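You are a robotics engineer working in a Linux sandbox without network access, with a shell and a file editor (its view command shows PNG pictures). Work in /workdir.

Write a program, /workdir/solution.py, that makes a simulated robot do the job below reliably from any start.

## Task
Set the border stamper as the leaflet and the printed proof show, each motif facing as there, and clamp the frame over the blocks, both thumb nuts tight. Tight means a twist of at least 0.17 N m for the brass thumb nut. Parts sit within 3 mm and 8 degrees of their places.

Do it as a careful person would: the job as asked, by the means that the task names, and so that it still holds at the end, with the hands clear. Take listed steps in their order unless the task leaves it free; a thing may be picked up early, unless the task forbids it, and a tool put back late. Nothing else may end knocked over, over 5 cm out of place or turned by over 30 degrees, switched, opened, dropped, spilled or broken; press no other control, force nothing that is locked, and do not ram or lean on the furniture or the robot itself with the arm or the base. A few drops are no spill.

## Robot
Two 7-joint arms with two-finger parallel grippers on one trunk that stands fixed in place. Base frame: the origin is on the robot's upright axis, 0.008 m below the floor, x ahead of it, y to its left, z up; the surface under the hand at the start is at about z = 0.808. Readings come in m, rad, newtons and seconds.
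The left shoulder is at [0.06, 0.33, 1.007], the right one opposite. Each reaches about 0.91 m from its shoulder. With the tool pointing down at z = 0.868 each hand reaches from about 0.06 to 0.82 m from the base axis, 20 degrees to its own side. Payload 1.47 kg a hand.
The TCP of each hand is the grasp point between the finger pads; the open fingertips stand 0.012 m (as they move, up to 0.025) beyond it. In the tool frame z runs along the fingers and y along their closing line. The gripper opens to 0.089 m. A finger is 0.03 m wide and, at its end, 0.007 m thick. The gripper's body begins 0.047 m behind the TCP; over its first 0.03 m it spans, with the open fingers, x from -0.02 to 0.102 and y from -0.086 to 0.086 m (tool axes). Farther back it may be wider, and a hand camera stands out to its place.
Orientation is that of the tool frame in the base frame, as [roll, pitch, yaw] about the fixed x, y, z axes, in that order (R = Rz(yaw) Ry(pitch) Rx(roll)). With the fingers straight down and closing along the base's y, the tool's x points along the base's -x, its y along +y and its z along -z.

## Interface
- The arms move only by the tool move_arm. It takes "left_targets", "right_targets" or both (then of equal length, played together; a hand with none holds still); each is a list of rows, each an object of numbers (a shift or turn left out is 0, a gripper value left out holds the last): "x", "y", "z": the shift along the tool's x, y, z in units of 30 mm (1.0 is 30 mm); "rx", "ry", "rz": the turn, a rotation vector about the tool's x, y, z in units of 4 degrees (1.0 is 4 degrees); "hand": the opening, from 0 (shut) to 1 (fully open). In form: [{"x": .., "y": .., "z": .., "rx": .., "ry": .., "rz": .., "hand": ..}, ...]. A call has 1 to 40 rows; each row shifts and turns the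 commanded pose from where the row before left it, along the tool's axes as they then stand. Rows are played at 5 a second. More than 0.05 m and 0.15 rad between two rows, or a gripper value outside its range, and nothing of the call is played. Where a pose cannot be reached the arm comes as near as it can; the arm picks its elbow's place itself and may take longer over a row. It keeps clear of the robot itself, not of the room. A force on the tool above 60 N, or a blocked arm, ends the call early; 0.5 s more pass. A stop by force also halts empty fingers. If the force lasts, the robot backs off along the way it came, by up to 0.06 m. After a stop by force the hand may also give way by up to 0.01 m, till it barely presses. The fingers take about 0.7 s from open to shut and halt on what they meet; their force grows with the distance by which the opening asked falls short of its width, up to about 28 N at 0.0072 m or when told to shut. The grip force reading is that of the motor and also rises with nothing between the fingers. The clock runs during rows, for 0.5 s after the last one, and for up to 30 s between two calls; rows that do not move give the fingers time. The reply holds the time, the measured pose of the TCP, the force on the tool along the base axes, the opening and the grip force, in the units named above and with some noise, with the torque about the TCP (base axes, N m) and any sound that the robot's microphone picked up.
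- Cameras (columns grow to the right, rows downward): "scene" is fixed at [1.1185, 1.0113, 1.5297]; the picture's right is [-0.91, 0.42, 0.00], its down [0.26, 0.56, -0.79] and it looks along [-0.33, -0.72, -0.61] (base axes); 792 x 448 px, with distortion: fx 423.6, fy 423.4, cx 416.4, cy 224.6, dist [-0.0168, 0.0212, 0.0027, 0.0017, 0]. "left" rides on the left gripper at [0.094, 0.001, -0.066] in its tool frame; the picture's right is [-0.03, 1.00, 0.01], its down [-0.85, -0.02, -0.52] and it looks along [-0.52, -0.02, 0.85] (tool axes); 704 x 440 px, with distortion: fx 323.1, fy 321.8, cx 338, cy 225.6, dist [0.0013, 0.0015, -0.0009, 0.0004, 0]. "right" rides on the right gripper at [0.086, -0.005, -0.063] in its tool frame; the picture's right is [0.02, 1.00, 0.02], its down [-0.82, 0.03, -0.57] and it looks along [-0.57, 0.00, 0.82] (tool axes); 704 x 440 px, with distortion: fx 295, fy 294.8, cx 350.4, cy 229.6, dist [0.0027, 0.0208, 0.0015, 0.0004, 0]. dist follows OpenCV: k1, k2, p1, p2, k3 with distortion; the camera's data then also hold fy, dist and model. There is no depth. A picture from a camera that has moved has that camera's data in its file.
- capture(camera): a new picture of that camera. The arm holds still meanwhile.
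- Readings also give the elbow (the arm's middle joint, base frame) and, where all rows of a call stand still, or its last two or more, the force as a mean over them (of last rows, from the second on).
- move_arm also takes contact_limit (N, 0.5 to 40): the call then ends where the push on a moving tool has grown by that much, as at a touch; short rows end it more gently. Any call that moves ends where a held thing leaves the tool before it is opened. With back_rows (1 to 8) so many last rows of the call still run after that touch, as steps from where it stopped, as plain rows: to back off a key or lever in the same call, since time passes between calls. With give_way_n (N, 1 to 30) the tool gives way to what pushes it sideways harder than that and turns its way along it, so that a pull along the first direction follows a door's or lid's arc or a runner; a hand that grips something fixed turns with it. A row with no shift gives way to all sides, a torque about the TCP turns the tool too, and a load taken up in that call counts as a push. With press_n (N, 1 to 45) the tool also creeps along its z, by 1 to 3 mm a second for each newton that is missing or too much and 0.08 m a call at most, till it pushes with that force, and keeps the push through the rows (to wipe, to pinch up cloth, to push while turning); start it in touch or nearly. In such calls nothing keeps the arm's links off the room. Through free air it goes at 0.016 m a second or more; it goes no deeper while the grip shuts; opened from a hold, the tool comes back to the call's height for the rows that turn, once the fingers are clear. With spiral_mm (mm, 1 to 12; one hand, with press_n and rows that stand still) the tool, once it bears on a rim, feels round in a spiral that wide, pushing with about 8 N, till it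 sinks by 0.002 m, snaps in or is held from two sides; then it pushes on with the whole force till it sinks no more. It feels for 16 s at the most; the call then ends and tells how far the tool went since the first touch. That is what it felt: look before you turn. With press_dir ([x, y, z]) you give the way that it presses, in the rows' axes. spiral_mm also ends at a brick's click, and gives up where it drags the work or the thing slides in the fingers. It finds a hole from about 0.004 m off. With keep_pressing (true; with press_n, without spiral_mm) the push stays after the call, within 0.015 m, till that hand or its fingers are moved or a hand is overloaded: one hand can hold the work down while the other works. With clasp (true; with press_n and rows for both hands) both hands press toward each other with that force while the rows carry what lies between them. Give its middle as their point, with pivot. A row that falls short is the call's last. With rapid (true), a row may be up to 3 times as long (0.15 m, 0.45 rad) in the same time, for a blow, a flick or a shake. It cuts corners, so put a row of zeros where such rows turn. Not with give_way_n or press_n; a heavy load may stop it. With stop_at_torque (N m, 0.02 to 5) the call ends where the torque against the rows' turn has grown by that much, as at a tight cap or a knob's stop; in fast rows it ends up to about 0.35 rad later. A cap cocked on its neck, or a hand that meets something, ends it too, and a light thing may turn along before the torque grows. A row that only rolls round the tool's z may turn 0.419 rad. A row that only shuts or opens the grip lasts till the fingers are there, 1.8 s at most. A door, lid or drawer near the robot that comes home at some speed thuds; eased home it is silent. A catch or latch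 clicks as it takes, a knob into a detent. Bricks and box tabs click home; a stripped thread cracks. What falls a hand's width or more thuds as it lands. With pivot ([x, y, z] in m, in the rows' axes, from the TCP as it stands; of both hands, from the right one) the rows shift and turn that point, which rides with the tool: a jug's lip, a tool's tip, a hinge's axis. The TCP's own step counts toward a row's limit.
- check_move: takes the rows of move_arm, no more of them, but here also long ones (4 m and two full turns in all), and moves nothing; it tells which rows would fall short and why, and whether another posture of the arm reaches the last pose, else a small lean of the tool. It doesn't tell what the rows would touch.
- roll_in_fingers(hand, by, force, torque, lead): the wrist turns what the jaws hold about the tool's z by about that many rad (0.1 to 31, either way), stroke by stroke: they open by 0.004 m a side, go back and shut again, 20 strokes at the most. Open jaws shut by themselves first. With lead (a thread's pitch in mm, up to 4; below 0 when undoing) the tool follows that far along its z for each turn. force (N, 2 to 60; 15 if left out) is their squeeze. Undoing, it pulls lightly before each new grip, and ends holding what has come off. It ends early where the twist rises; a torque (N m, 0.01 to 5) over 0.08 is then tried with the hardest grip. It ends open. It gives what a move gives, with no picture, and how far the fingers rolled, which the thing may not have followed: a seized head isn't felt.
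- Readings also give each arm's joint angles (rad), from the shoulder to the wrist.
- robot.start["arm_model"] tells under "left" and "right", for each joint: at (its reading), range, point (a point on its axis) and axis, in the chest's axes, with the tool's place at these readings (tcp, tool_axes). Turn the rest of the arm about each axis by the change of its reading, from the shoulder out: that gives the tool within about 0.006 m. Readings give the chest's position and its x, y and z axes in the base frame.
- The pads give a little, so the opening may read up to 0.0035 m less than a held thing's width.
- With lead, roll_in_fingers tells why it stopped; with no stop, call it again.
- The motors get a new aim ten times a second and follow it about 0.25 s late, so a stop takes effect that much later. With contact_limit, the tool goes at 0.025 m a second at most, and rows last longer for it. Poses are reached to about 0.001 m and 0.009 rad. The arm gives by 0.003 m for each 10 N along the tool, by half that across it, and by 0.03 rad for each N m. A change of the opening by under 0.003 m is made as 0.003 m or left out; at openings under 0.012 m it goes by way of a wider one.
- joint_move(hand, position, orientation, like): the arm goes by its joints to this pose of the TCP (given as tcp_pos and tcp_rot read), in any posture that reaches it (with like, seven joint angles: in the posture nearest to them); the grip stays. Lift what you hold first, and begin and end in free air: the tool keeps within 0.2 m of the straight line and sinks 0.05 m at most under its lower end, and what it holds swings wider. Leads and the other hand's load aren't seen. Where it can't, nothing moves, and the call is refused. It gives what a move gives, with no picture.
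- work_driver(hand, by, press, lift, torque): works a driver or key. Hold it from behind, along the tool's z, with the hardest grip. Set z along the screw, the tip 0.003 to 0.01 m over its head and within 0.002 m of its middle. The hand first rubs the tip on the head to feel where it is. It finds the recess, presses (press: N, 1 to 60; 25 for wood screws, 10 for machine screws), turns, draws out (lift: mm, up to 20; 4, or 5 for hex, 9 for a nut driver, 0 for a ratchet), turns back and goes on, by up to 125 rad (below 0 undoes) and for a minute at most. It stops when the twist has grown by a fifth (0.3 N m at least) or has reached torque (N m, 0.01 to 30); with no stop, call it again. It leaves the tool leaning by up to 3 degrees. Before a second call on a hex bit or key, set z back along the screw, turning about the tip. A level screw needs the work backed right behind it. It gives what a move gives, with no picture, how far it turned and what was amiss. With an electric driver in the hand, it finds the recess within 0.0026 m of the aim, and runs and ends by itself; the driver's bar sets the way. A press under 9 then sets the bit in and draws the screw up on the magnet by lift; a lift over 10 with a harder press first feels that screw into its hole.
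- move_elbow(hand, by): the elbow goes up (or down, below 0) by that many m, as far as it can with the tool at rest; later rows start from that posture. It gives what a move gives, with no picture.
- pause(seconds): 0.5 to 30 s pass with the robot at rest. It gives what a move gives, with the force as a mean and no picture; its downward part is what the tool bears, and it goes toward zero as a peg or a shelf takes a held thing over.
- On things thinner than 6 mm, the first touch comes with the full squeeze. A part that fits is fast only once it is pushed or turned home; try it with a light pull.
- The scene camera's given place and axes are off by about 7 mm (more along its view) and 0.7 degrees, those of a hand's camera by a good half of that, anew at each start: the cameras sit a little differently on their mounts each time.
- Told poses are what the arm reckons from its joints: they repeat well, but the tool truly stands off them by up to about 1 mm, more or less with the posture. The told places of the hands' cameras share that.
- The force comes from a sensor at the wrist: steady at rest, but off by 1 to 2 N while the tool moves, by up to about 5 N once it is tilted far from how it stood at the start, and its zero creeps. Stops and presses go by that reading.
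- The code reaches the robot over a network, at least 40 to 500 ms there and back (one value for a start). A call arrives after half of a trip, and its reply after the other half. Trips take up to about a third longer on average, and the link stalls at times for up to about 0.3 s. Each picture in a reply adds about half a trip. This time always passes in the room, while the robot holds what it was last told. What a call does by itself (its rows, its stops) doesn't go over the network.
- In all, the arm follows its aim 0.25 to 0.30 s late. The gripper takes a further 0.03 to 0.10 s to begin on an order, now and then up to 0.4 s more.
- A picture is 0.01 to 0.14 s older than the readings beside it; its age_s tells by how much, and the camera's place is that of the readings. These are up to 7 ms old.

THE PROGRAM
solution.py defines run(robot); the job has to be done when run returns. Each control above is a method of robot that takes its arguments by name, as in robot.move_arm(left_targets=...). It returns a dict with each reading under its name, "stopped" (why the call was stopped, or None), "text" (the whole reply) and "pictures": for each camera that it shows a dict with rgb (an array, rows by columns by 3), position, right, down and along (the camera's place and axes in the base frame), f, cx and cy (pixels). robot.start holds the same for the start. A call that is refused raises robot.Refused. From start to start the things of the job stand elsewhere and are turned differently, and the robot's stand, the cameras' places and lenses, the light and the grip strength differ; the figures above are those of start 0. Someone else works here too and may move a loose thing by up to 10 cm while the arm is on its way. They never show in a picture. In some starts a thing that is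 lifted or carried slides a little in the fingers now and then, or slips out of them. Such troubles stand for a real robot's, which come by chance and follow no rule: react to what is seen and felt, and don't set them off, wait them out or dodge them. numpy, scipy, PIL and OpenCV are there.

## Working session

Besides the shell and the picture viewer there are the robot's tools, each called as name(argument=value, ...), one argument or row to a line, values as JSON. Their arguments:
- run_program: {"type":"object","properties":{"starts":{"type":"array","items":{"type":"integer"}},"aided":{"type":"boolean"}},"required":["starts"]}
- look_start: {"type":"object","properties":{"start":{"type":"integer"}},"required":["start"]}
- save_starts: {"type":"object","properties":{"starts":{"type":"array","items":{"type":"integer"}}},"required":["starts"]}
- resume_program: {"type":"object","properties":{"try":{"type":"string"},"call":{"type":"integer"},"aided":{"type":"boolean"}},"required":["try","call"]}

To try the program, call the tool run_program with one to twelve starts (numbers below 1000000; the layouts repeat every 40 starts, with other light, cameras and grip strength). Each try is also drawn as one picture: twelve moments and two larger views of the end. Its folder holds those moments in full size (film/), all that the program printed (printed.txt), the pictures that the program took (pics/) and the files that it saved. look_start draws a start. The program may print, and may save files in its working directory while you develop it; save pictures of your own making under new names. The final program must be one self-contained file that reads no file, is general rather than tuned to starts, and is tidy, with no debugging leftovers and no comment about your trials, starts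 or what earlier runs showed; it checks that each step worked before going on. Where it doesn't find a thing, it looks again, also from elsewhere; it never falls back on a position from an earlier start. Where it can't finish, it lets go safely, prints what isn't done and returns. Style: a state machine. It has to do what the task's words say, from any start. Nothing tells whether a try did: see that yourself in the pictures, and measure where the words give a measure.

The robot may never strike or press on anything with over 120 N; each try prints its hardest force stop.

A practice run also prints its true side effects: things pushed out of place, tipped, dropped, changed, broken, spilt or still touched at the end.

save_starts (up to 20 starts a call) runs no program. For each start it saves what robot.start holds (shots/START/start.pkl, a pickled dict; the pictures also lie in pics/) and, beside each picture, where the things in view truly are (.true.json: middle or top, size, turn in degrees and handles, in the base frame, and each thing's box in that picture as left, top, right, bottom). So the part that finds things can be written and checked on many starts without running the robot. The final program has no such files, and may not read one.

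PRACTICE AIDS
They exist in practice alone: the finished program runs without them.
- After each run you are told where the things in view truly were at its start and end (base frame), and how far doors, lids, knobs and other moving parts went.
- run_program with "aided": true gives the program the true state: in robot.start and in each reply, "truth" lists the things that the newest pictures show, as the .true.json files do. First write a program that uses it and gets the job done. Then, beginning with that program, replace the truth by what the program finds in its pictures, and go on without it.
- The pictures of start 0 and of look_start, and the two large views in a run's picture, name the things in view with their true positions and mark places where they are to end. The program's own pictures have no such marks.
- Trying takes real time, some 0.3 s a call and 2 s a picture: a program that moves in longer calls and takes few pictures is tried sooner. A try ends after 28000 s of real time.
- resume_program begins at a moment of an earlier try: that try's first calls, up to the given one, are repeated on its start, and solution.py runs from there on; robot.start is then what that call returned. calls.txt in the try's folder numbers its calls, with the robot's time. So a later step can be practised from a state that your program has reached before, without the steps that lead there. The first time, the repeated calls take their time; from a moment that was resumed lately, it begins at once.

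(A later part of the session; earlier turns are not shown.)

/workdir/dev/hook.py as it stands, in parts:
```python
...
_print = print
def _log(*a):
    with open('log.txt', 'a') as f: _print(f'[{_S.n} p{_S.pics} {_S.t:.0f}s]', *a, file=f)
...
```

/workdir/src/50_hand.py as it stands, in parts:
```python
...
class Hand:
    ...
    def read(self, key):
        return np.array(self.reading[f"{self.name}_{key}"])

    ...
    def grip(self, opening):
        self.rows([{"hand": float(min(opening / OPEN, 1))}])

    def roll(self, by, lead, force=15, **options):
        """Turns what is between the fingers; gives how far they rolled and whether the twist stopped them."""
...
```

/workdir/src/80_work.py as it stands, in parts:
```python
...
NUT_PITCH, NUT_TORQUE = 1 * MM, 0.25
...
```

```bash
cd /workdir; cat src/90_job.py; cat dev/lg
```

```text
# ---------------------------------------------------------------- the job

class State(enum.Enum):
    """Each state is run by the method of Job with its name in small letters, which gives the next state."""
    FIND_BED = enum.auto()
    SURVEY = enum.auto()
    STOW_FRAME = enum.auto()
    READ_PROOF = enum.auto()
    COUNT_PARTS = enum.auto()
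    CLEAR_LANE = enum.auto()
    CHECK_LANE = enum.auto()
    PULL_BED = enum.auto()
    SET_BLOCK = enum.auto()
    CHECK_BLOCKS = enum.auto()
    PUT_FRAME = enum.auto()
    PUT_NUT = enum.auto()
    TIGHTEN_NUT = enum.auto()
    RETURN_BED = enum.auto()
    RECOVER = enum.auto()
    WITHDRAW = enum.auto()
    END = enum.auto()


class Job:
    """The state machine.

    The bed's far stud lies out of reach or hard by the leaflet, and the bed is too heavy to carry. So it is slid
    across the block board for the work, and slid back at the end. What is mounted on it is kept in bench.mounted:
    blocks under the number of their pocket, the frame under its name, nuts under the place of their stud.
    """
    MOST_SETBACKS, MOST_STEPS = 10, 250
    NEAR_FRAME = (State.STOW_FRAME, State.READ_PROOF, State.PULL_BED, State.PUT_FRAME)
    LOOKOUTS = ((0.42, 0.5, 0), (0.58, 0.3, 0), (0.55, 0.1, -0.3))
    SEARCH_GRID = ((0.45, 0.04), (0.26, 0.04), (0.42, -0.16), (0.24, -0.15), (0.56, -0.1), (0.08, -0.14),
                   (0.08, 0.06), (0.36, 0.13))

    def __init__(self, robot):
        self.robot = robot
        self.hands = [Hand(robot, "left"), Hand(robot, "right")]
        self.bench = self.worker = self.planner = None
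        self.row, self.work_place, self.tight = [], None, set()
        self.interrupted, self.setbacks = None, collections.Counter()

    def run(self):
        state = State.FIND_BED
        for steps in itertools.count():
            if state is State.END:
                break
            state = self.step(state if steps < self.MOST_STEPS else State.WITHDRAW)
        undone = [what for _, what in self.undone()]
        print("Not done: " + "; ".join(undone) + "." if undone else "The stamper is set and clamped.")

    def step(self, state):
        """Runs one state. Whatever goes wrong in it, be it a refused call, leads to recovery or to a safe end."""
        try:
            return getattr(self, state.name.lower())()
        except Exception as trouble:
            print(f"{state.name}: {trouble}")
            stage = tuple(self.undone())
            self.setbacks[stage] += 1
            if state is State.WITHDRAW:
                return State.END
            if isinstance(trouble, Stuck) or self.setbacks[stage] > self.MOST_SETBACKS:
                return State.WITHDRAW
            if state in (State.FIND_BED, State.SURVEY):
                return State.FIND_BED
            if state is not State.RECOVER:
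                self.interrupted = state
            return State.RECOVER

    def bed_is_at(self, pose):
        return pose is not None and np.less(gap(self.bench.bed.pose, pose), (25 * MM, 8 * DEG)).all()

    def undone(self):
        """What is left to do, in its order: the state that begins on it, and a description."""
        mounted = self.bench.mounted if self.bench else {}
        empty = sum(pocket not in mounted for pocket in range(len(POCKETS)))
        steps = [(not self.row, State.READ_PROOF, "the proof is not read"),
                 (empty, State.SET_BLOCK, f"{empty} blocks are not set"),
                 ("frame" not in mounted, State.CHECK_BLOCKS, "the frame is not on"),
                 (len(self.tight) < 2, State.PUT_NUT, f"{2 - len(self.tight)} of the nuts are not tight"),
                 (self.bench and not self.bed_is_at(self.bench.home), State.RETURN_BED, "the stamper is not back in its place")]
        return [(state, what) for left, state, what in steps if left]

    def onward(self):
        """The state that takes up what is left to do."""
        if self.row and len(self.tight) < 2 and not self.bed_is_at(self.work_place):
            return State.CLEAR_LANE
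        return next((state for state, _ in self.undone()), State.WITHDRAW)

    # ---- finding everything

    def find_bed(self):
        left, right = self.hands
        for pose in (tool_pose((0.4, -0.33, 1.18), yaw_of(right.pose)), right.ready, right.rest):
            right.move(pose, opening=OPEN)
            right.look()    # tells how its camera sits
        left.move(tool_pose((0.4, 0.33, 1.18), yaw_of(left.pose)))
        views = []
        for x, y, heading in self.LOOKOUTS:
            left.move(tool_pose((x, y, 1.2), heading, 0.7), opening=OPEN)
            views.append(left.look())
        bed = best(find_long(SHAPES["bed"], views[k:] + views[:k], shift(x + 0.07, y, TABLE_HEIGHT + BED_TOP),
                             0.8, 1.0, leeway(5, 8, 0, 1)) for k, (x, y, _) in enumerate(self.LOOKOUTS))
        if bed.fit < GOOD_FIT:
            raise Setback("the bed is not in sight")
        bed.pose = bed.pose @ turn(Z * np.pi * (place_of(bed.pose) @ bed.pose[:3, 1] < 0))
        self.bench = Bench(bed)
        self.worker = Worker(self.hands, self.bench)
        self.planner = self.worker.planner
        return State.SURVEY

    def survey(self):
        bench, worker = self.bench, self.worker
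        views = worker.look_round(place_of(bench.at(0, -0.07)))
        bench.frame = find_long(SHAPES["frame"], views, bench.at(0, -0.08, 24 * MM), 0.6, 0.55, leeway(4, 5, 2, 1))
        if bench.frame.fit < LEAST_FIT:
            bench.frame = worker.find_again(SHAPES["frame"], place_of(bench.at(0.1, -0.1)))
        if not worker.measure_bed(views, leeway(4, 5, 0, 1)):
            raise Setback("the bed is not where it seemed to be")
        bench.home = levelled(bench.bed.pose)
        size = np.array([PROOF_LENGTH, PROOF_WIDTH])
        bench.proof, proof_contrast = find_board(views, bench.at(0, -0.12), size - 3 * MM, size + 3 * MM)
        beside = [view for x in (0.29, 0.47) for view in worker.look_round(place_of(bench.at(x, -0.05)))]
        bench.board, contrast = find_board(beside, bench.at(0.33, -0.07), (0.18, 0.14), (0.28, 0.23))
        if min(contrast, proof_contrast) < 0.25:
            raise Setback("one of the boards is not in sight")
        bench.edge = find_edge(views + beside, bench.home, bench.boards)
        bench.cup = find_cup(worker.look_round(place_of(bench.at(0.56, 0.06, CUP_TOP)), count=1), bench.at(0.56, 0.06))
        worker.note_parts(beside, place_of(bench.at(0.38, -0.07)), 0.5)
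        return State.STOW_FRAME

    def stow_frame(self):
        """The frame goes onto its rests, where it covers neither bed nor proof."""
        frame, worker = self.bench.frame, self.worker
        rests = self.planner.rests(frame)
        if not any(np.less(gap(frame.pose, rest.pose), (12 * MM, 4 * DEG)).all() for rest in rests):
            worker.carry(frame, lambda: self.planner.transfer(frame, rests, worker.hand))
        return State.COUNT_PARTS if self.row else State.READ_PROOF

    def read_proof(self):
        proof = self.bench.proof
        for x, count in ((0, 2), (0.04, 3), (-0.04, 3)):
            row = read_proof(self.worker.look_round(apply(proof.pose, (x, -0.02, 0)), count=count), proof)
            if len(row) == len(POCKETS):
                self.row = row
                return State.COUNT_PARTS
        raise Setback("the proof cannot be read")

    def wanted(self):
        return collections.Counter([kind for kind, _ in self.row] + ["nut", "nut"])

    def count_parts(self):
        """Looks at doubtful parts from near, then all over the table, till every part is known."""
        bench = self.bench
        surplus = bench.stock() - self.wanted()
        looks = [(part.middle, CLOSE) for part in sorted(bench.loose, key=lambda part: part.fit) if part.kind in surplus]
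        for spot, fineness in looks + [(place_of(bench.at(x, y)), WIDE) for x, y in self.SEARCH_GRID]:
            if self.wanted() - bench.stock():
                self.worker.scan(spot, fineness)
        return self.onward()

    # ---- bringing the bed within reach

    def unset(self):
        """The blocks that are yet to be set, by the numbers of their pockets and posed in the bed's axes."""
        return {pocket: Thing(kind, flat_pose((POCKETS[pocket], 0, POCKET_FLOOR), quarters * np.pi / 2))
                for pocket, (kind, quarters) in enumerate(self.row) if pocket not in self.bench.mounted}

    def lane(self):
        """The way that the bed has yet to go."""
        if self.work_place is None:
            self.work_place = self.planner.work_place()
        if self.work_place is None:
            raise Stuck("the bed cannot be brought within reach")
        return self.planner.lane(self.planner.haul(self.bench.bed.pose, self.work_place))

    def in_the_way(self):
        self.bench.weed(self.wanted())
        return self.bench.parts_in(self.bench.over_bed()) or self.bench.parts_in(self.lane())

    def clear_lane(self):
        """Blocks in the bed's way go straight into their pockets if these are within reach; other parts go aside."""
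        parts = self.in_the_way()
        if not parts:
            return State.CHECK_LANE
        self.worker.clear(parts, self.lane(), self.unset())
        return State.CLEAR_LANE

    def check_lane(self):
        self.worker.scan(apply(self.work_place, 0.04 * X), WIDE)
        return State.CLEAR_LANE if self.in_the_way() else State.PULL_BED

    def pull_bed(self):
        self.worker.haul(self.work_place)
        return self.onward()

    # ---- the leaflet's steps

    def set_block(self):
        pocket = min(self.unset())
        self.worker.fill(pocket, self.unset()[pocket])
        return self.onward()

    def check_blocks(self):
        self.worker.inspect(range(len(POCKETS)))
        return State.PUT_FRAME

    def put_frame(self):
        self.worker.measure_stowed_frame()
        if not self.worker.fill("frame", Thing("frame", shift(z=FRAME_SEAT))):
            return State.PUT_FRAME
        self.worker.inspect(["frame"])
        return State.PUT_NUT

    def put_nut(self):
        stud = next(x for x in STUDS if x not in self.tight)
        perched = stud in self.bench.mounted or self.worker.fill(stud, Thing("nut", shift(stud, 0, NUT_PERCH)))
        return State.TIGHTEN_NUT if perched else State.PUT_NUT

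    def tighten_nut(self):
        stud = next(x for x in STUDS if x not in self.tight)
        self.worker.screw(stud)
        self.tight.add(stud)
        return self.onward()

    def return_bed(self):
        """Where the nuts have turned the bed out of one hand's range, it is first set straight by the other."""
        bench, planner = self.bench, self.planner
        home = bench.off_proof(bench.home)
        direct = np.isfinite(planner.hauler(planner.haul(bench.bed.pose, home))[0])
        self.worker.haul(home if direct else self.work_place)
        return self.onward()

    # ---- trouble, and the end

    def recover(self):
        """Frees the hand and finds out anew how things lie round it."""
        bench, worker = self.bench, self.worker
        spot = np.r_[place_of(worker.hand.pose)[:2], bench.home[2, 3]]
        worker.free_hand()
        worker.refind_bed()
        if self.interrupted is State.PUT_FRAME:
            bench.mounted.pop("frame", None)
        if self.interrupted in self.NEAR_FRAME and "frame" not in bench.mounted:
            bench.frame = None
            bench.frame = worker.find_again(SHAPES["frame"], spot)
        for stud in set(STUDS) & set(bench.mounted) - self.tight:
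            worker.inspect([stud])
        worker.scan(spot, WIDE)
        return State.STOW_FRAME if bench.frame else State.COUNT_PARTS

    def withdraw(self):
        if self.worker:
            self.worker.free_hand(at_once=True)
            self.worker.travel(self.worker.hand, self.worker.hand.rest)
        return State.END


def run(robot):
    Job(robot).run()
#!/bin/bash
# lg RUN FROM TO [width]
awk -F'[][ ]' -v a=$2 -v b=$3 '$2>=a && $2<=b' /workdir/runs/$1/log.txt | sed -E 's/ [0-9]+s\] +/] /; s/ +/ /g' | cut -c1-${4:-130}
```

```bash
cd /workdir; ls -d src_bak*; dev/lg 043_start10 405 460 210
```

```text
src_bak1
src_bak2
src_bak3
src_bak4
[405 p73] press [1.1408, 0.8584]
[406 p73] roll the jaws are shut, and hold nothing 0.0 z 1.1407 959, -0.2391, 1.1639]|chest position: [0.0001, -0.0, 1.0068]|chest axes: [[1.0, 0.0, 0.0], [0.0, 1.0, 0.0], [0.0, 0.0, 1.0]]|fingers rolled: 0.0|s
[407 p73] roll the jaws are shut, and hold nothing 0.0 z 1.1407 959, -0.2391, 1.1639]|chest position: [0.0001, -0.0, 1.0068]|chest axes: [[1.0, 0.0, 0.0], [0.0, 1.0, 0.0], [0.0, 0.0, 1.0]]|fingers rolled: 0.0|s
[408 p73] roll the jaws are shut, and hold nothing 0.0 z 1.1407 959, -0.2391, 1.1639]|chest position: [0.0001, -0.0, 1.0068]|chest axes: [[1.0, 0.0, 0.0], [0.0, 1.0, 0.0], [0.0, 0.0, 1.0]]|fingers rolled: 0.0|s
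[409 p73] roll the jaws are shut, and hold nothing 0.0 z 1.1407 959, -0.2391, 1.1639]|chest position: [0.0001, -0.0, 1.0068]|chest axes: [[1.0, 0.0, 0.0], [0.0, 1.0, 0.0], [0.0, 0.0, 1.0]]|fingers rolled: 0.0|s
[410 p73] roll the jaws are shut, and hold nothing 0.0 z 1.1407 959, -0.2391, 1.1639]|chest position: [0.0001, -0.0, 1.0068]|chest axes: [[1.0, 0.0, 0.0], [0.0, 1.0, 0.0], [0.0, 0.0, 1.0]]|fingers rolled: 0.0|s
[411 p73] roll the jaws are shut, and hold nothing 0.0 z 1.1407 959, -0.2391, 1.1639]|chest position: [0.0001, -0.0, 1.0068]|chest axes: [[1.0, 0.0, 0.0], [0.0, 1.0, 0.0], [0.0, 0.0, 1.0]]|fingers rolled: 0.0|s
[422 p76] bed True (351.3 22.5 6.0 y7.2 t0.0) 0.77 err[0.5 1.5 0.2] y-0.0 t0
[431 p79] bed True (351.7 22.4 5.5 y7.1 t0.1) 0.75 err[ 0.1 1.3 -0.3] y-0.1 t0
[431 p79] sits True nut (0.3 0.0 -0.0 y0.2 t0.9) 0.80 err[-0.3 0.8 -0.2] y7.1 t0
[431 p79] !! TIGHTEN_NUT: the nut has not come tight 
[431 p79] RECOVER cpu 212
[443 p82] bed True (351.2 22.5 6.0 y7.2 t0.0) 0.77 err[0.5 1.5 0.2] y0.0 t0
[452 p85] bed True (351.6 22.5 5.5 y7.2 t0.2) 0.76 err[ 0.2 1.2 -0.3] y-0.0 t0
[452 p85] sits True nut (0.5 0.4 0.1 y1.4 t2.6) 0.81 err[-0.3 0.4 0.1] y8.8 t0
```

```bash
cd /workdir; cat src/50_hand.py
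```

```text
# ---------------------------------------------------------------- the arms

OPEN = 0.089
FINGER_WIDTH = 0.031


def fingertip(opening):
    """How far the fingertips stand beyond the TCP; they ride on swinging links."""
    return np.sqrt(0.055 ** 2 - (opening / 2 - 0.0089) ** 2) - 0.0297


def finger_boxes(opening):
    """Tips, shanks and links of both fingers, in the tool's axes."""
    tip = fingertip(opening)
    return [Box.slab(FINGER_WIDTH, outer - inner, tip - back, tip - front,
                     y=side * (opening + inner + outer) / 2)
            for side in (1, -1)
            for inner, outer, front, back in ((0, 0.007, 0, 0.007), (0, 0.014, 0.007, 0.037),
                                              (0, 0.024, 0.037, 0.05), (0, 0.045, 0.05, 0.08))]


def hand_boxes(opening):
    """Fingers, body, camera and wrist."""
    return finger_boxes(opening) + [Box.slab(0.05, 0.1 + 0.8 * opening, -0.08, -0.047),
                                    Box.slab(0.11, 0.1, -0.11, -0.047, x=0.055), Box.slab(0.1, 0.1, -0.3, -0.077)]


def finger_shape(opening):
    """The edges of the fingers that stand against the background in the hand's camera."""
    shape, tip = Shape("fingers", MM), fingertip(opening) * Z
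    for side, path in itertools.product((1, -1), ([(-14, 0, -20), (-14, 0, -5)], [(-10, 0, -1.9), (10, 0, -1.9)],
                                                  [(15, 2.2, -2), (15, 6.8, -2)], [(15, 7.1, -3), (15, 7.1, -15)])):
        shape.line((np.array(path) * MM + opening / 2 * Y) * (1, side, 1) + tip)
    return shape


def tool_pose(position, heading, lean=0.0):
    """The tool pointing down, its camera side towards heading, its fingers leaning out that way."""
    return flat_pose(position, heading) @ turn(X * np.pi) @ turn(Y * lean)


class Arm:
    """Tells the posture in which an arm, with its elbow up, holds the tool at a pose."""

    def __init__(self, model, chest):
        points, axes = np.array(model["point"]), np.array(model["axis"])
        tool_z = unit(np.array(model["tcp"]) - points[6])
        hand = np.array(model["tcp"]) - points[5]
        self.shoulder = points[1] + chest
        self.upper = np.linalg.norm(points[3] - points[1])
        self.fore = np.linalg.norm(points[5] - points[3])
        self.hand_length = hand @ tool_z
        self.hand_offset = np.linalg.norm(np.cross(hand, tool_z))
        self.upper_kink = np.arccos(abs(unit(points[3] - points[1]) @ axes[2]))
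        self.fore_kink = np.arccos(abs(unit(points[5] - points[3]) @ axes[4]))
        self.sense = np.sign(axes[6] @ tool_z)
        self.tall_things = []

    def posture(self, poses):
        """Joint angles, and the way from shoulder to wrist."""
        tool_x, tool_z = poses[..., :3, 0], poses[..., :3, 2]
        flange = place_of(poses) - self.hand_length * tool_z - self.shoulder
        forearm = unit(flange * (1, 1, 0))
        for _ in range(8):
            outward = unit(forearm - dot(forearm, tool_z)[..., None] * tool_z)
            wrist = flange - self.hand_offset * outward
            span = np.linalg.norm(wrist, axis=-1)
            rise = np.arcsin(wrist[..., 2] / span)
            drop = rise - self._corner(self.fore, span, self.upper) - self.fore_kink
            ahead = unit(wrist * (1, 1, 0))
            forearm = ahead * np.cos(drop)[..., None] + Z * np.sin(drop)[..., None]
        lift = rise + self._corner(self.upper, span, self.fore) + self.upper_kink
        side = np.cross(Z, ahead)
        joints = np.stack([
            self.sense * np.arctan2(ahead[..., 1], ahead[..., 0]),
            np.pi / 2 - lift,
            np.zeros_like(lift),
            lift - drop,
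            self.sense * np.arctan2(dot(tool_z, side), dot(tool_z, np.cross(side, forearm))),
            np.arccos(np.clip(dot(forearm, tool_z), -1, 1)),
            self.sense * np.arctan2(dot(np.cross(outward, tool_x), tool_z), dot(outward, tool_x))], -1)
        return joints, wrist

    @staticmethod
    def _corner(a, b, opposite):
        return np.arccos(np.clip((a * a + b * b - opposite * opposite) / (2 * a * b), -1, 1))

    def plumb(self, position):
        """The tool pointing straight down, with the wrist in the middle of its range."""
        return tool_pose(position, np.arctan2(*(position - self.shoulder)[1::-1]))

    def ease(self, poses):
        """1 for a pose well within reach, falling through 0 at the limits and where the wrist nears a tall thing."""
        joints, wrist = self.posture(poses)
        span = np.linalg.norm(wrist, axis=-1)
        margins = [(self.upper + self.fore - 0.009 - span) / 0.04, (span - 0.17) / 0.05,
                   (joints[..., 5] - 0.3) / 0.3, (1.7 - abs(joints[..., 4])) / 0.5,
                   (2.75 - abs(joints[..., 6])) / 0.7]
        for back in (self.hand_length / 2, self.hand_length):
            to_other = self.shoulder * (1, -1, 1) - place_of(poses) + back * poses[..., :3, 2]
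            margins.append((np.linalg.norm(to_other[..., :2], axis=-1) - 0.25) / 0.05)
        margins += [(box.distance(self.shoulder + wrist) - 0.145) / 0.04 for box in self.tall_things]
        return np.minimum(np.min(margins, axis=0), 1)

    def drawn_in(self, pose):
        """The pose, brought as far towards the shoulder as it takes to be within reach."""
        inward = unit((self.shoulder - place_of(pose)) * (1, 1, 0))
        poses = np.array([shift(*inward * by) @ pose for by in np.arange(0, 0.2, 0.005)])
        return poses[np.argmax(self.ease(poses) > -0.1)]


def camera_pose(picture):
    axes = np.array([picture[axis] for axis in ("right", "down", "along")]).T
    return shift(*picture["position"]) @ turn(Rotation.from_matrix(axes).as_rotvec())


class Hand:
    """Moves one hand and keeps its latest readings; load is what it holds, posed in the tool's axes."""

    def __init__(self, robot, name):
        self.robot, self.name, self.reading = robot, name, robot.start
        self.arm = Arm(robot.start["arm_model"][name], np.array(robot.start["chest position"]))
        self.side = np.sign(self.arm.shoulder[1])
        self.rest = tool_pose((0.25, self.side * 0.52, 1.17), self.side * 0.8)
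        self.ready = tool_pose((0.45, self.side * 0.33, 1.18), 0)
        self.finger_pictures = [robot.start["pictures"][name]]
        self.focal = self.finger_pictures[0]["f"]
        self.told_mount = self.mount = inv(self.pose) @ camera_pose(self.finger_pictures[0])
        self.load = None

    def read(self, key):
        return np.array(self.reading[f"{self.name}_{key}"])

    @property
    def pose(self):
        return shift(*self.read("tcp_pos")) @ turn(Rotation.from_euler("xyz", self.read("tcp_rot")).as_rotvec())

    @property
    def opening(self):
        return float(self.read("grip_width"))

    @property
    def twisted(self):
        """Whether the shoulder has wound far off the posture that Arm reckons with."""
        return abs(self.read("joint angles")[0] - self.arm.posture(self.pose)[0][0]) > 1.3

    def untwist(self):
        self.call("joint_move", hand=self.name, position=place_of(self.ready).tolist(),
                  orientation=Rotation.from_matrix(self.ready[:3, :3]).as_euler("xyz").tolist(),
                  like=self.arm.posture(self.ready)[0].tolist())

    def raise_elbow(self):
        """Left to itself, the elbow sags sideways from move to move, till the forearm meets tall things."""
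        side = unit(np.cross(Z, self.arm.posture(self.pose)[1]))
        if abs((self.read("elbow") - self.arm.shoulder) @ side) > 0.06:
            with contextlib.suppress(self.robot.Refused):
                self.call("move_elbow", hand=self.name, by=0.2)

    def call(self, control, **arguments):
        self.reading = getattr(self.robot, control)(**arguments)
        return self.reading["stopped"]

    def rows(self, rows, **options):
        return self.call("move_arm", **{f"{self.name}_targets": rows}, **options)

    def follow(self, poses, opening=None, **options):
        """Runs through closely spaced poses; gives the reason if it was stopped."""
        rows = []
        for before, after in zip([self.pose] + poses, poses):
            step = inv(before) @ after
            values = np.r_[place_of(step) / 0.03, turn_of(step) / (4 * DEG)]
            rows.append(dict(zip(("x", "y", "z", "rx", "ry", "rz"), map(float, values))))
        if opening is not None:
            rows[0]["hand"] = float(min(opening / OPEN, 1))
        for first in range(0, len(rows), 40):
            stopped = self.rows(rows[first:first + 40], **options)
            if stopped:
                return stopped
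        return None

    def way(self, start, goal, pace=0.04, roll=None):
        """Poses from start to goal, turning the way round that the wrist's range allows."""
        lean = swing(start[:3, 2], goal[:3, 2])
        twist = turn_of(inv(turn(lean) @ start) @ goal)[2]
        rolls = self.arm.posture(np.array([start, goal]))[0][:, 6]
        wanted = self.arm.sense * (rolls[1] - (rolls[0] if roll is None else roll))
        twist = wanted + wrap(twist - wanted)
        travel = place_of(goal) - place_of(start)
        count = int(np.ceil(max(np.linalg.norm(travel) / pace, np.hypot(np.linalg.norm(lean), twist) / 0.14, 1)))
        rotation = shift(*-place_of(start)) @ start
        return [shift(*place_of(start) + s * travel) @ turn(s * lean) @ rotation @ turn(s * twist * Z)
                for s in np.arange(1, count + 1) / count]

    def path(self, goals, pace):
        poses = self.way(self.pose, goals[0], pace, self.read("joint angles")[6])
        return poses + [pose for start, goal in zip(goals, goals[1:]) for pose in self.way(start, goal, pace)]

    def move(self, *goals, pace=0.04, opening=None, **options):
        """Goes through free air by straight legs."""
        stopped = self.follow(self.path(goals, pace), opening, **options)
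        if not stopped and 0.012 < gap(self.pose, goals[-1])[0] < 0.04:
            stopped = self.follow(self.path(goals[-1:], 0.005), contact_limit=5)
        distance, angle = gap(self.pose, goals[-1])
        if stopped:
            raise Setback(stopped)
        if distance > 0.012 or angle > 0.08:
            raise Shortfall(f"the {self.name} hand did not arrive")
        self.raise_elbow()

    def settle(self, goal, within=0.4 * MM):
        """Corrects what is left of a move's error."""
        for _ in range(4):
            distance, angle = gap(self.pose, goal)
            if np.linalg.norm((place_of(self.pose) - place_of(goal))[:2]) < within and distance < 2 * MM and angle < 0.012:
                return
            self.move(goal, pace=0.01)

    def feel(self, *goals, force=3.0, pace=0.003):
        """Goes slowly by straight legs; tells whether it touched something on the way."""
        return bool(self.follow(self.path(goals, pace), contact_limit=force))

    def feel_round(self):
        """Presses down in a spiral till the load sinks into a hole."""
        self.rows([{}] * 3, press_n=8, spiral_mm=3, press_dir=(-self.pose[2, :3]).tolist())

    def grip(self, opening):
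        self.rows([{"hand": float(min(opening / OPEN, 1))}])

    def roll(self, by, lead, force=15, **options):
        """Turns what is between the fingers; gives how far they rolled and whether the twist stopped them."""
        rolled, stopped = 0.0, None
        for _ in range(int(abs(by) / 10) + 1):
            if not stopped and rolled < abs(by) - 0.2:
                stroke = float(np.sign(by) * min(abs(by) - rolled, 15))
                stopped = self.call("roll_in_fingers", hand=self.name, by=stroke, force=force, lead=lead / MM, **options)
                rolled += abs(self.reading["fingers rolled"])
        return rolled, "torque" in (stopped or "")

    @property
    def squeezes(self):
        return self.read("gripper_force") > 6

    @property
    def holds(self):
        return self.load is not None and self.squeezes

    def check_hold(self):
        if not self.holds:
            raise Setback(f"the {self.load.kind} has slipped out of the fingers")

    def boxes(self, opening=None):
        """Hand and load, in the tool's axes; with an opening, also the hand as it will be then."""
        return hand_boxes(self.opening) + (hand_boxes(opening) if opening else []) + (self.load.boxes if self.load else [])

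    def look(self):
        self.call("pause", seconds=0.5)
        picture = self.robot.capture(camera=self.name)["pictures"][self.name]
        if self.opening > OPEN - 0.6 * MM and len(self.finger_pictures) < 4:
            self._calibrate(picture)
        return View(picture, self.pose @ self.mount, placed(finger_boxes(self.opening), self.pose))

    def _calibrate(self, picture):
        """Finds how the camera truly sits, by the open fingers in the mean of several pictures."""
        self.finger_pictures.append(picture)
        mean = dict(picture, rgb=np.mean([other["rgb"] for other in self.finger_pictures], 0))
        views, fingers = [View(mean, self.told_mount)], finger_shape(self.opening)
        rough = search(fingers, np.eye(4), views, leeway(5, 5), sigmas=(6, 4, 3, 2, 1.4, 1, 0, 0))
        self.mount = inv(refine(fingers, rough, views, leeway(3, 3, 0.25, 0.25))) @ self.told_mount
```

```bash
cd /workdir; dev/lg 043_start10 385 405 210; dev/lg 043_start10 453 500 150; grep -n "^40[0-7]\b" runs/043_start10/calls.txt | cut -c1-420; head -c 600 runs/043_start10/calls.txt; cat dev/hook.py | head -150
```

```text
[387 p72] confirm left nut (427.4 -69.7 8.0 y6.1 t0.0) 0.90 err[ 0.3 0.6 -0.1] y6.9 t0
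[389 p72] feel False [ 0.8 0.3 -0.1] 0.41 [-0.5 0.2 0.2]
[390 p72] held nut 25.7 19.0 (0.3 -0.0 33.4 y30.0 t179.8)
[394 p73] load (0.4 -0.0 33.4 y30.0 t179.8) err[1. 0.8 0. ] y7.1 t0
[394 p73] bed True (352.0 23.0 6.3 y7.2 t0.4) 0.79 err[0.3 0.7 0.5] y0.0 t0
[395 p73] feel True [-0. -0.1 4.3] -0.09 [-0.2 -0.3 0.1]
[396 p73] feel False [0.1 0. 4.2] 0.00 [-2. 0.9 5.4]
[396 p73] FIT True left nut tool off [ 0.1 -0.1 -1.2] lean 1 head 0
[398 p73] TIGHTEN_NUT cpu 196
[403 p73] feel False [-0.2 -1. -0.3] 0.21 [-0.1 -0.2 0.6]
[404 p73] held nut 26.1 18.9 (0.6 -0.0 31.2 y0.0 t180.0)
[405 p73] press [1.1408, 0.8584]
[461 p88] parts nut(393.2 -94.8 8.0 y90.4 t0.0)0.86
[461 p88] COUNT_PARTS cpu 266
[461 p88] PUT_NUT cpu 266
[461 p88] TIGHTEN_NUT cpu 266
[464 p88] feel False [-0.3 0.3 -0.6] 0.05 [0.1 0. 0.9]
[465 p88] held nut 26.1 17.9 (-0.8 -0.0 31.3 y0.0 t179.8)
[466 p88] press [1.1407, 0.8594]
[467 p88] roll None 14.992 z 0.8567 
[468 p88] roll None 14.992 z 0.8544 
[469 p88] roll the twist at the wrist rose to the torque asked for 4.398 z 0.8567 31]|chest position: [0.0001, -0.0, 1.0068]|chest axes: [[1.0, 0.0, 0
[470 p88] roll the twist at the wrist rose to the torque asked for 0.017 z 0.8568 51]|chest position: [0.0001, -0.0, 1.0068]|chest axes: [[1.0, 0.0, 0
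[481 p91] bed True (351.5 22.9 6.0 y7.1 t0.0) 0.76 err[0.6 1.1 0.2] y-0.0 t0
[490 p94] bed True (351.6 23.0 5.2 y7.1 t0.4) 0.74 err[ 0.4 0.7 -0.6] y-0.0 t0
[490 p94] sits True nut (0.6 -0.2 0.2 y-6.4 t3.3) 0.83 err[-0.2 1.3 -0.2] y7.7 t0
[490 p94] PUT_NUT cpu 283
[493 p95] confirm right nut (393.0 -94.8 8.0 y90.4 t0.0) 0.83 err[ 0.5 0.7 -0.1] y3.2 t0
[496 p95] feel False [-0.2 0.5 -0.4] 0.00 [ 0.1 -0.1 0.6]
[497 p95] held nut 26.1 16.9 (0.2 -0.0 32.6 y-30.0 t179.9)
400:400 1003.3 s move_arm
401:401 1005.1 s move_arm
402:402 1006.1 s move_arm
403:403 1008.1 s move_arm
404:404 1009.5 s move_arm
405:405 1013.5 s move_arm
406:406 1016.2 s roll_in_fingers
407:407 1018.5 s roll_in_fingers
1 8.8 s move_arm
2 10.6 s move_arm
3 11.8 s pause
4 12.1 s capture
5 17.9 s move_arm
6 19.2 s pause
7 19.4 s capture
8 22.9 s move_arm
9 24.3 s move_elbow
10 25.5 s pause
11 25.8 s capture
12 35.0 s move_arm
13 36.8 s move_arm
14 42.2 s move_arm
15 43.8 s move_elbow
16 45.0 s pause
17 45.3 s capture
18 47.8 s move_arm
19 49.1 s pause
20 49.3 s capture
21 51.6 s move_arm
22 53.0 s pause
23 53.2 s capture
24 78.7 s move_arm
25 80.0 s pause
26 80.2 s capture
27 82.9 s move_arm
28 84.2 s pause
29 84.5 s capture
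30 87.5 s move_arm
31 88.7 s pause
32 88.9 s capture
33 98.5 s move_arm
34 99.7 s pause

# ======== practice log
import pickle, time, traceback
np.set_printoptions(precision=1, suppress=True, linewidth=200)
_KIND = {'green leaf block':'leaf','blue flower block':'flower','yellow diamond block':'diamond','red heart block':'heart','brass thumb nut':'nut','stamper bed':'bed','clamp frame':'frame','proof board':'proof','block board':'board'}
_H = {'bed': .035, 'frame': .008, 'nut': .0145}
class _Spy:
    def __init__(s, r): s.r = r; s.start = r.start; s.Refused = r.Refused; s.n = 0; s.truth = []; s.t = 0; s.pics = 0
    def __getattr__(s, k):
        def f(**a):
            s.n += 1
            o = getattr(s.r, k)(**a)
            s.t = o.get('time', s.t)
            if 'left_joint angles' in o:
                with open('joints.txt', 'a') as f: _print(s.n, *[x for h in ('left', 'right') for x in list(o[h + '_joint angles']) + list(o[h + '_tcp_pos'])], file=f)
            for l in o.get('text', '').split(chr(10)):
                if 'leant' in l or 'sound' in l or 'thud' in l: _log('  NOTE', l[:150])
            if k == 'move_elbow': _log('  elbow', a['hand'], o[a['hand'] + '_elbow'], o['stopped'])
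            if k == 'capture': s.truth = o.get('truth') or []; s.pics += 1
            if k == 'roll_in_fingers': _log('  roll', o['stopped'], o.get('fingers rolled'), 'z', o[a['hand'] + '_tcp_pos'][2], o['text'][-200:].replace(chr(10), '|') if o['stopped'] else '')
            elif 'press_n' in a: _log('  press', str(o['stopped'])[30:80], [o[h + '_tcp_pos'][2] for h in ('left', 'right')])
            elif o.get('stopped') and 'contact_limit' not in a: _log('  STOP', o['stopped'])
            return o
        return f
_print = print
def _log(*a):
    with open('log.txt', 'a') as f: _print(f'[{_S.n} p{_S.pics} {_S.t:.0f}s]', *a, file=f)
import sys
def print(*a): _log('!!', *a, '' if isinstance(sys.exc_info()[1], (Setback, Stuck, type(None))) else 'CRASH ' + traceback.format_exc().replace(chr(10), '|')[-700:]); _print(f'[{_S.n}]', str(a[0])[:110])
def _show(P): return f"({P[0,3]*1e3:.1f} {P[1,3]*1e3:.1f} {P[2,3]*1e3:.1f} y{yaw_of(P)/DEG:.1f} t{tilt_of(P)/DEG:.1f})"
def _err(kind, pose):
    c = apply(pose, Z * _H.get(kind, .023) / 2)
    T = [t for t in _S.truth if _KIND.get(t['name']) == kind]
    if not T: return ''
    t = min(T, key=lambda t: np.linalg.norm(t['centre'] - c)); m = 360 / SYMMETRY.get(kind, 2)
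    return f"err{(c - t['centre']) * 1e3} y{(yaw_of(pose) / DEG - t['yaw'] + m / 2) % m - m / 2:.1f} t{t['tilt']}"
def _wrap(cls, name, after):
    f = getattr(cls, name)
    def g(self, *a, **k):
        r = f(self, *a, **k); after(self, r, *a, **k); return r
    setattr(cls, name, g)
def _rel(w, P): return _show(inv(w.bench.home) @ P)
_wrap(Worker, 'confirm', lambda w, r, t, v: _log('  confirm', w.hand.name, t.kind, _rel(w, t.pose), f'{t.fit:.2f}', _err(t.kind, t.pose)))
_wrap(Worker, 'measure_bed', lambda w, r, *a: _log('  bed', r, _rel(w, w.bench.bed.pose), f'{w.bench.bed.fit:.2f}', _err('bed', w.bench.bed.pose)))
_wrap(Worker, 'measure_load', lambda w, r, v: _log('  load', _show(w.hand.load.pose), _err(w.hand.load.kind, w.hand.pose @ w.hand.load.pose)))
for _m in ('press_in', 'slip_on'): _wrap(Worker, _m, lambda w, r, seated, *a: _log('  FIT', r, w.hand.name, w.hand.load.kind, 'tool off', place_of(inv(seated) @ w.hand.pose) * 1e3, 'lean', round(180 - tilt_of(w.hand.pose) / DEG), 'head', round(yaw_of(inv(w.bench.bed.pose) @ w.hand.pose) / DEG)))
_wrap(Hand, 'untwist', lambda h, r: _log('  UNTWIST', h.name, h.read('joint angles')))
Job.MOST_SETBACKS = 4
_wrap(Worker, 'let_go', lambda w, r, *a: w.hand.read('gripper_force') > 1 and _log('  EMPTYFORCE', w.hand.read('gripper_force')))
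_wrap(Worker, 'close_on', lambda w, r, t, g: _log('  held', t.kind, f'{w.hand.opening*1e3:.1f}', w.hand.read('gripper_force'), _show(w.hand.load.pose)))
_wrap(Worker, 'put_down', lambda w, r, p: _log('  put', _rel(w, p)))
_wrap(Worker, 'note_parts', lambda w, r, *a: _log('  parts', *[f'{p.kind}{_rel(w, p.pose)}{p.fit:.2f}' for p in w.bench.loose]))
_wrap(Hand, 'feel', lambda h, r, *a, **k: _log('    feel', r, (place_of(h.pose) - place_of(a[-1])) * 1e3, f'{yaw_of(inv(a[-1]) @ h.pose) / DEG:.2f}', h.read('contact_force')))
_wrap(Planner, 'work_place', lambda p, r: _log('  place', r is not None and _rel(p, r), 'board', _rel(p, p.bench.board.pose), 'cup', p.bench.cup is not None and apply(inv(p.bench.home), p.bench.cup) * 1e3))
_move = Hand.move
def _moved(h, *goals, **k):
    try: _move(h, *goals, **k)
    except Setback:
        _log('  SHORT', h.name, _show(h.pose), 'goal', _show(goals[-1]), 'n', len(goals), 'joints', h.read('joint angles').tolist(), 'elbow', h.read('elbow') * 1e3, [l for l in h.reading['text'].split(chr(10)) if not l.startswith(('left_', 'right_', 'chest', 'time'))]); raise
Hand.move = _moved
_sits = sits
def sits(part, seat):
    r = _sits(part, seat); _log('  sits', r, part.kind, _show(inv(seat) @ part.pose), f'{part.fit:.2f}', _err(part.kind, part.pose)); return r
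_LOOKS = []
def _looked(h, v):
    _LOOKS.append(dict(n=_S.n, hand=h.name, pose=h.pose, mount=h.mount, opening=h.opening, truth=_S.truth, load=h.load and (h.load.kind, h.load.pose.copy())))
    pickle.dump(_LOOKS, open('looks.pkl', 'wb'))
_wrap(Hand, 'look', _looked)
def _plain(o):
    if isinstance(o, (Thing, Box, Bench)): return ('@' + type(o).__name__, {k: _plain(v) for k, v in vars(o).items()})
    if isinstance(o, list): return [_plain(v) for v in o]
    if type(o) is dict: return {k: _plain(v) for k, v in o.items()}
    return o
def _rich(o):
    if isinstance(o, tuple) and len(o) == 2 and isinstance(o[0], str) and o[0][0] == '@':
        x = object.__new__(globals()[o[0][1:]]); vars(x).update(_rich(o[1])); return x
    if isinstance(o, list): return [_rich(v) for v in o]
    if type(o) is dict: return {k: _rich(v) for k, v in o.items()}
    return o
_step = Job.step; _SNAP = {}
def _logged(j, state):
    _log(state.name, f'cpu {time.process_time():.0f}')
    if j.bench:
        _SNAP[_S.n] = pickle.dumps(_plain(dict(state=state.name, bench=j.bench, active=j.hands.index(j.worker.hand), mounts=[h.mount for h in j.hands], loads=[h.load for h in j.hands],
            job={k: v for k, v in vars(j).items() if k not in ('find_bed', 'robot', 'hands', 'bench', 'worker', 'planner', 'interrupted', 'setbacks')})))
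        pickle.dump(_SNAP, open('snap.pkl', 'wb'))
    if state.name == globals().get('_UNTIL'): return State.END
    return _step(j, state)
Job.step = _logged
def run(robot):
    global _S
    _S = _Spy(robot)
    if '_START' in globals():
        _S.start = dict(_S.pause(seconds=0.5), **_START)
    else:
        _st = dict(arm_model=robot.start['arm_model'], pictures={h: {k: np.array(v).tolist() for k, v in p.items() if k != 'rgb'} for h, p in robot.start['pictures'].items()})
        globals()['_START'] = _st
    pickle.dump(globals()['_START'], open('start.pkl', 'wb'))
    j = Job(_S)
    try:
        if '_RESUME' in globals():
            d = _rich(pickle.loads(_RESUME)); vars(j).update(d['job']); j.bench = d['bench']; j.worker = Worker(j.hands, j.bench); j.planner = j.worker.planner
            j.worker.hand = j.hands[d['active']]
            for h, m, l in zip(j.hands, d['mounts'], d['loads']): h.mount, h.load, h.finger_pictures = m, l, h.finger_pictures * 4
            j.find_bed = lambda: State[d['state']]
            if '_experiment' in globals(): return _experiment(j)
        j.run()
    except Exception as e: _log(traceback.format_exc()); _print('CRASH', repr(e)[:150], [f.name for f in traceback.extract_tb(e.__traceback__)][-4:])
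    _log('end', f'cpu {time.process_time():.0f}')
```

```bash
cd /workdir; cat dev/build.py; cat > dev/x2.py <<'E'
def _experiment(j):
    h = j.hands[1]
    _log('state', h.opening, h.read('gripper_force'))
    r = h.roll(0.5, NUT_PITCH, torque=0.07); _log('roll', r, h.opening, h.read('gripper_force'))
    h.grip(0); _log('shut', h.opening, h.read('gripper_force'))
    r = h.roll(0.5, NUT_PITCH, torque=0.07); _log('roll', r, h.opening, h.read('gripper_force'))
    _print(open('log.txt').read())
E
python dev/build.py resume=043_start10:398 extra=x2.py
```

```text
"""build.py [final] | [until=STATE] [resume=DIR:CALL] [extra=FILE]"""
import glob,sys,pickle
s=''.join(open(f).read() for f in sorted(glob.glob('/workdir/src/*.py')))
A=dict(a.split('=') for a in sys.argv[1:] if '=' in a)
if 'final' not in sys.argv:
    s+=open('/workdir/dev/hook.py').read()
    if 'until' in A: s+=f"_UNTIL={A['until']!r}\n"
    if 'resume' in A:
        d,n=A['resume'].split(':');s+=f"_RESUME={pickle.load(open(f'/workdir/runs/{d}/snap.pkl','rb'))[int(n)]!r}\n"
        s+=f"_START={pickle.load(open(f'/workdir/runs/{d}/start.pkl','rb'))!r}\n"
    if 'extra' in A: s+=open('/workdir/dev/'+A['extra']).read()
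compile(s,'solution.py','exec');open('/workdir/solution.py','w').write(s);print(len(s.splitlines()),'lines')
2309 lines
```

resume_program(
  try="043_start10",
  call=405,
  aided=true,
)

```text
start 10: the program ran to its end; ended at 1027 s after 4 calls; force stops 0; side effects: the hand isn't clear of bs frame; picture: runs/044_start10/film.png
truly, at the start (base frame, m): stamper bed middle [0.811, 0.102, 0.81], turned -141.0 degrees; green leaf block middle [0.566, -0.011, 0.812], turned -90.0 degrees; blue flower block middle [0.657, -0.124, 0.804], turned -159.0 degrees; green leaf block middle [0.57, -0.213, 0.804], turned 70.0 degrees; yellow diamond block middle [0.682, -0.071, 0.804], turned 146.0 degrees; red heart block middle [0.464, -0.266, 0.804], turned -87.0 degrees; yellow diamond block middle [0.49, -0.098, 0.812], turned 25.0 degrees; green leaf block middle [0.537, 0.046, 0.812], turned 78.0 degrees; blue flower block middle [0.545, -0.078, 0.812], turned -167.0 degrees; green leaf block middle [0.361, -0.131, 0.804], turned -77.0 degrees; clamp frame middle [0.717, 0.158, 0.808], turned 171.0 degrees; brass thumb nut middle [0.434, -0.178, 0.8], turned -28.0 degrees; brass thumb nut middle [0.444, -0.071, 0.808], turned 156.0 degrees; filling cup middle [0.491, -0.383, 0.84], turned -4.0 degrees; block board middle [0.52, -0.084, 0.797], turned -137.0 degrees; trigger middle [0.566, -0.475, 0.942], turned to -0.0 degrees (shut 0.0, open 17.0)
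truly, at the end (base frame, m): stamper bed middle [0.55, -0.137, 0.816], turned -134.0 degrees; green leaf block middle [0.634, -0.05, 0.82], turned 46.0 degrees; blue flower block middle [0.613, -0.072, 0.82], turned 136.0 degrees; green leaf block middle [0.509, -0.18, 0.82], turned 46.0 degrees; yellow diamond block middle [0.572, -0.115, 0.82], turned -134.0 degrees; red heart block middle [0.55, -0.137, 0.82], turned -134.0 degrees; yellow diamond block middle [0.53, -0.158, 0.82], turned 46.0 degrees; green leaf block middle [0.592, -0.093, 0.82], turned -134.0 degrees; blue flower block middle [0.488, -0.201, 0.82], turned -134.0 degrees; green leaf block middle [0.466, -0.223, 0.82], turned -134.0 degrees; clamp frame middle [0.549, -0.137, 0.819], turned 46.0 degrees; brass thumb nut middle [0.66, -0.023, 0.836], turned 102.0 degrees; brass thumb nut middle [0.444, -0.071, 0.808], turned 156.0 degrees; block board middle [0.52, -0.084, 0.797], turned -136.0 degrees; proof board middle [0.72, 0.177, 0.801], turned -134.0 degrees; silicone iron rest middle [0.762, -0.285, 0.796], turned -44.0 degrees
truly, parts that move: trigger turns from 0 (shut) to 17 (open) degrees: -0 at the start, -0 to -0 on the way, -0 at the end; filler flap turns from 0 (shut) to 125 (open) degrees: 0 at the start, 0 to 0 on the way, 0 at the end; spray button slides from 0 (shut) to 5 (open) mm: -0 at the start, -0 to -0 on the way, -0 at the end
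[1 p0 1015s] state 0.0261 18.1
[2 p0 1020s]   roll None 0.506 z 0.8587 
[2 p0 1020s] roll (0.506, False) 0.0389 0.0
[3 p0 1022s] shut 0.0261 27.9
[4 p0 1027s]   roll None 0.506 z 0.8587 
[4 p0 1027s] roll (0.506, False) 0.0389 0.0
```

```bash
cd /workdir; python dev/build.py
```

```text
2300 lines
```

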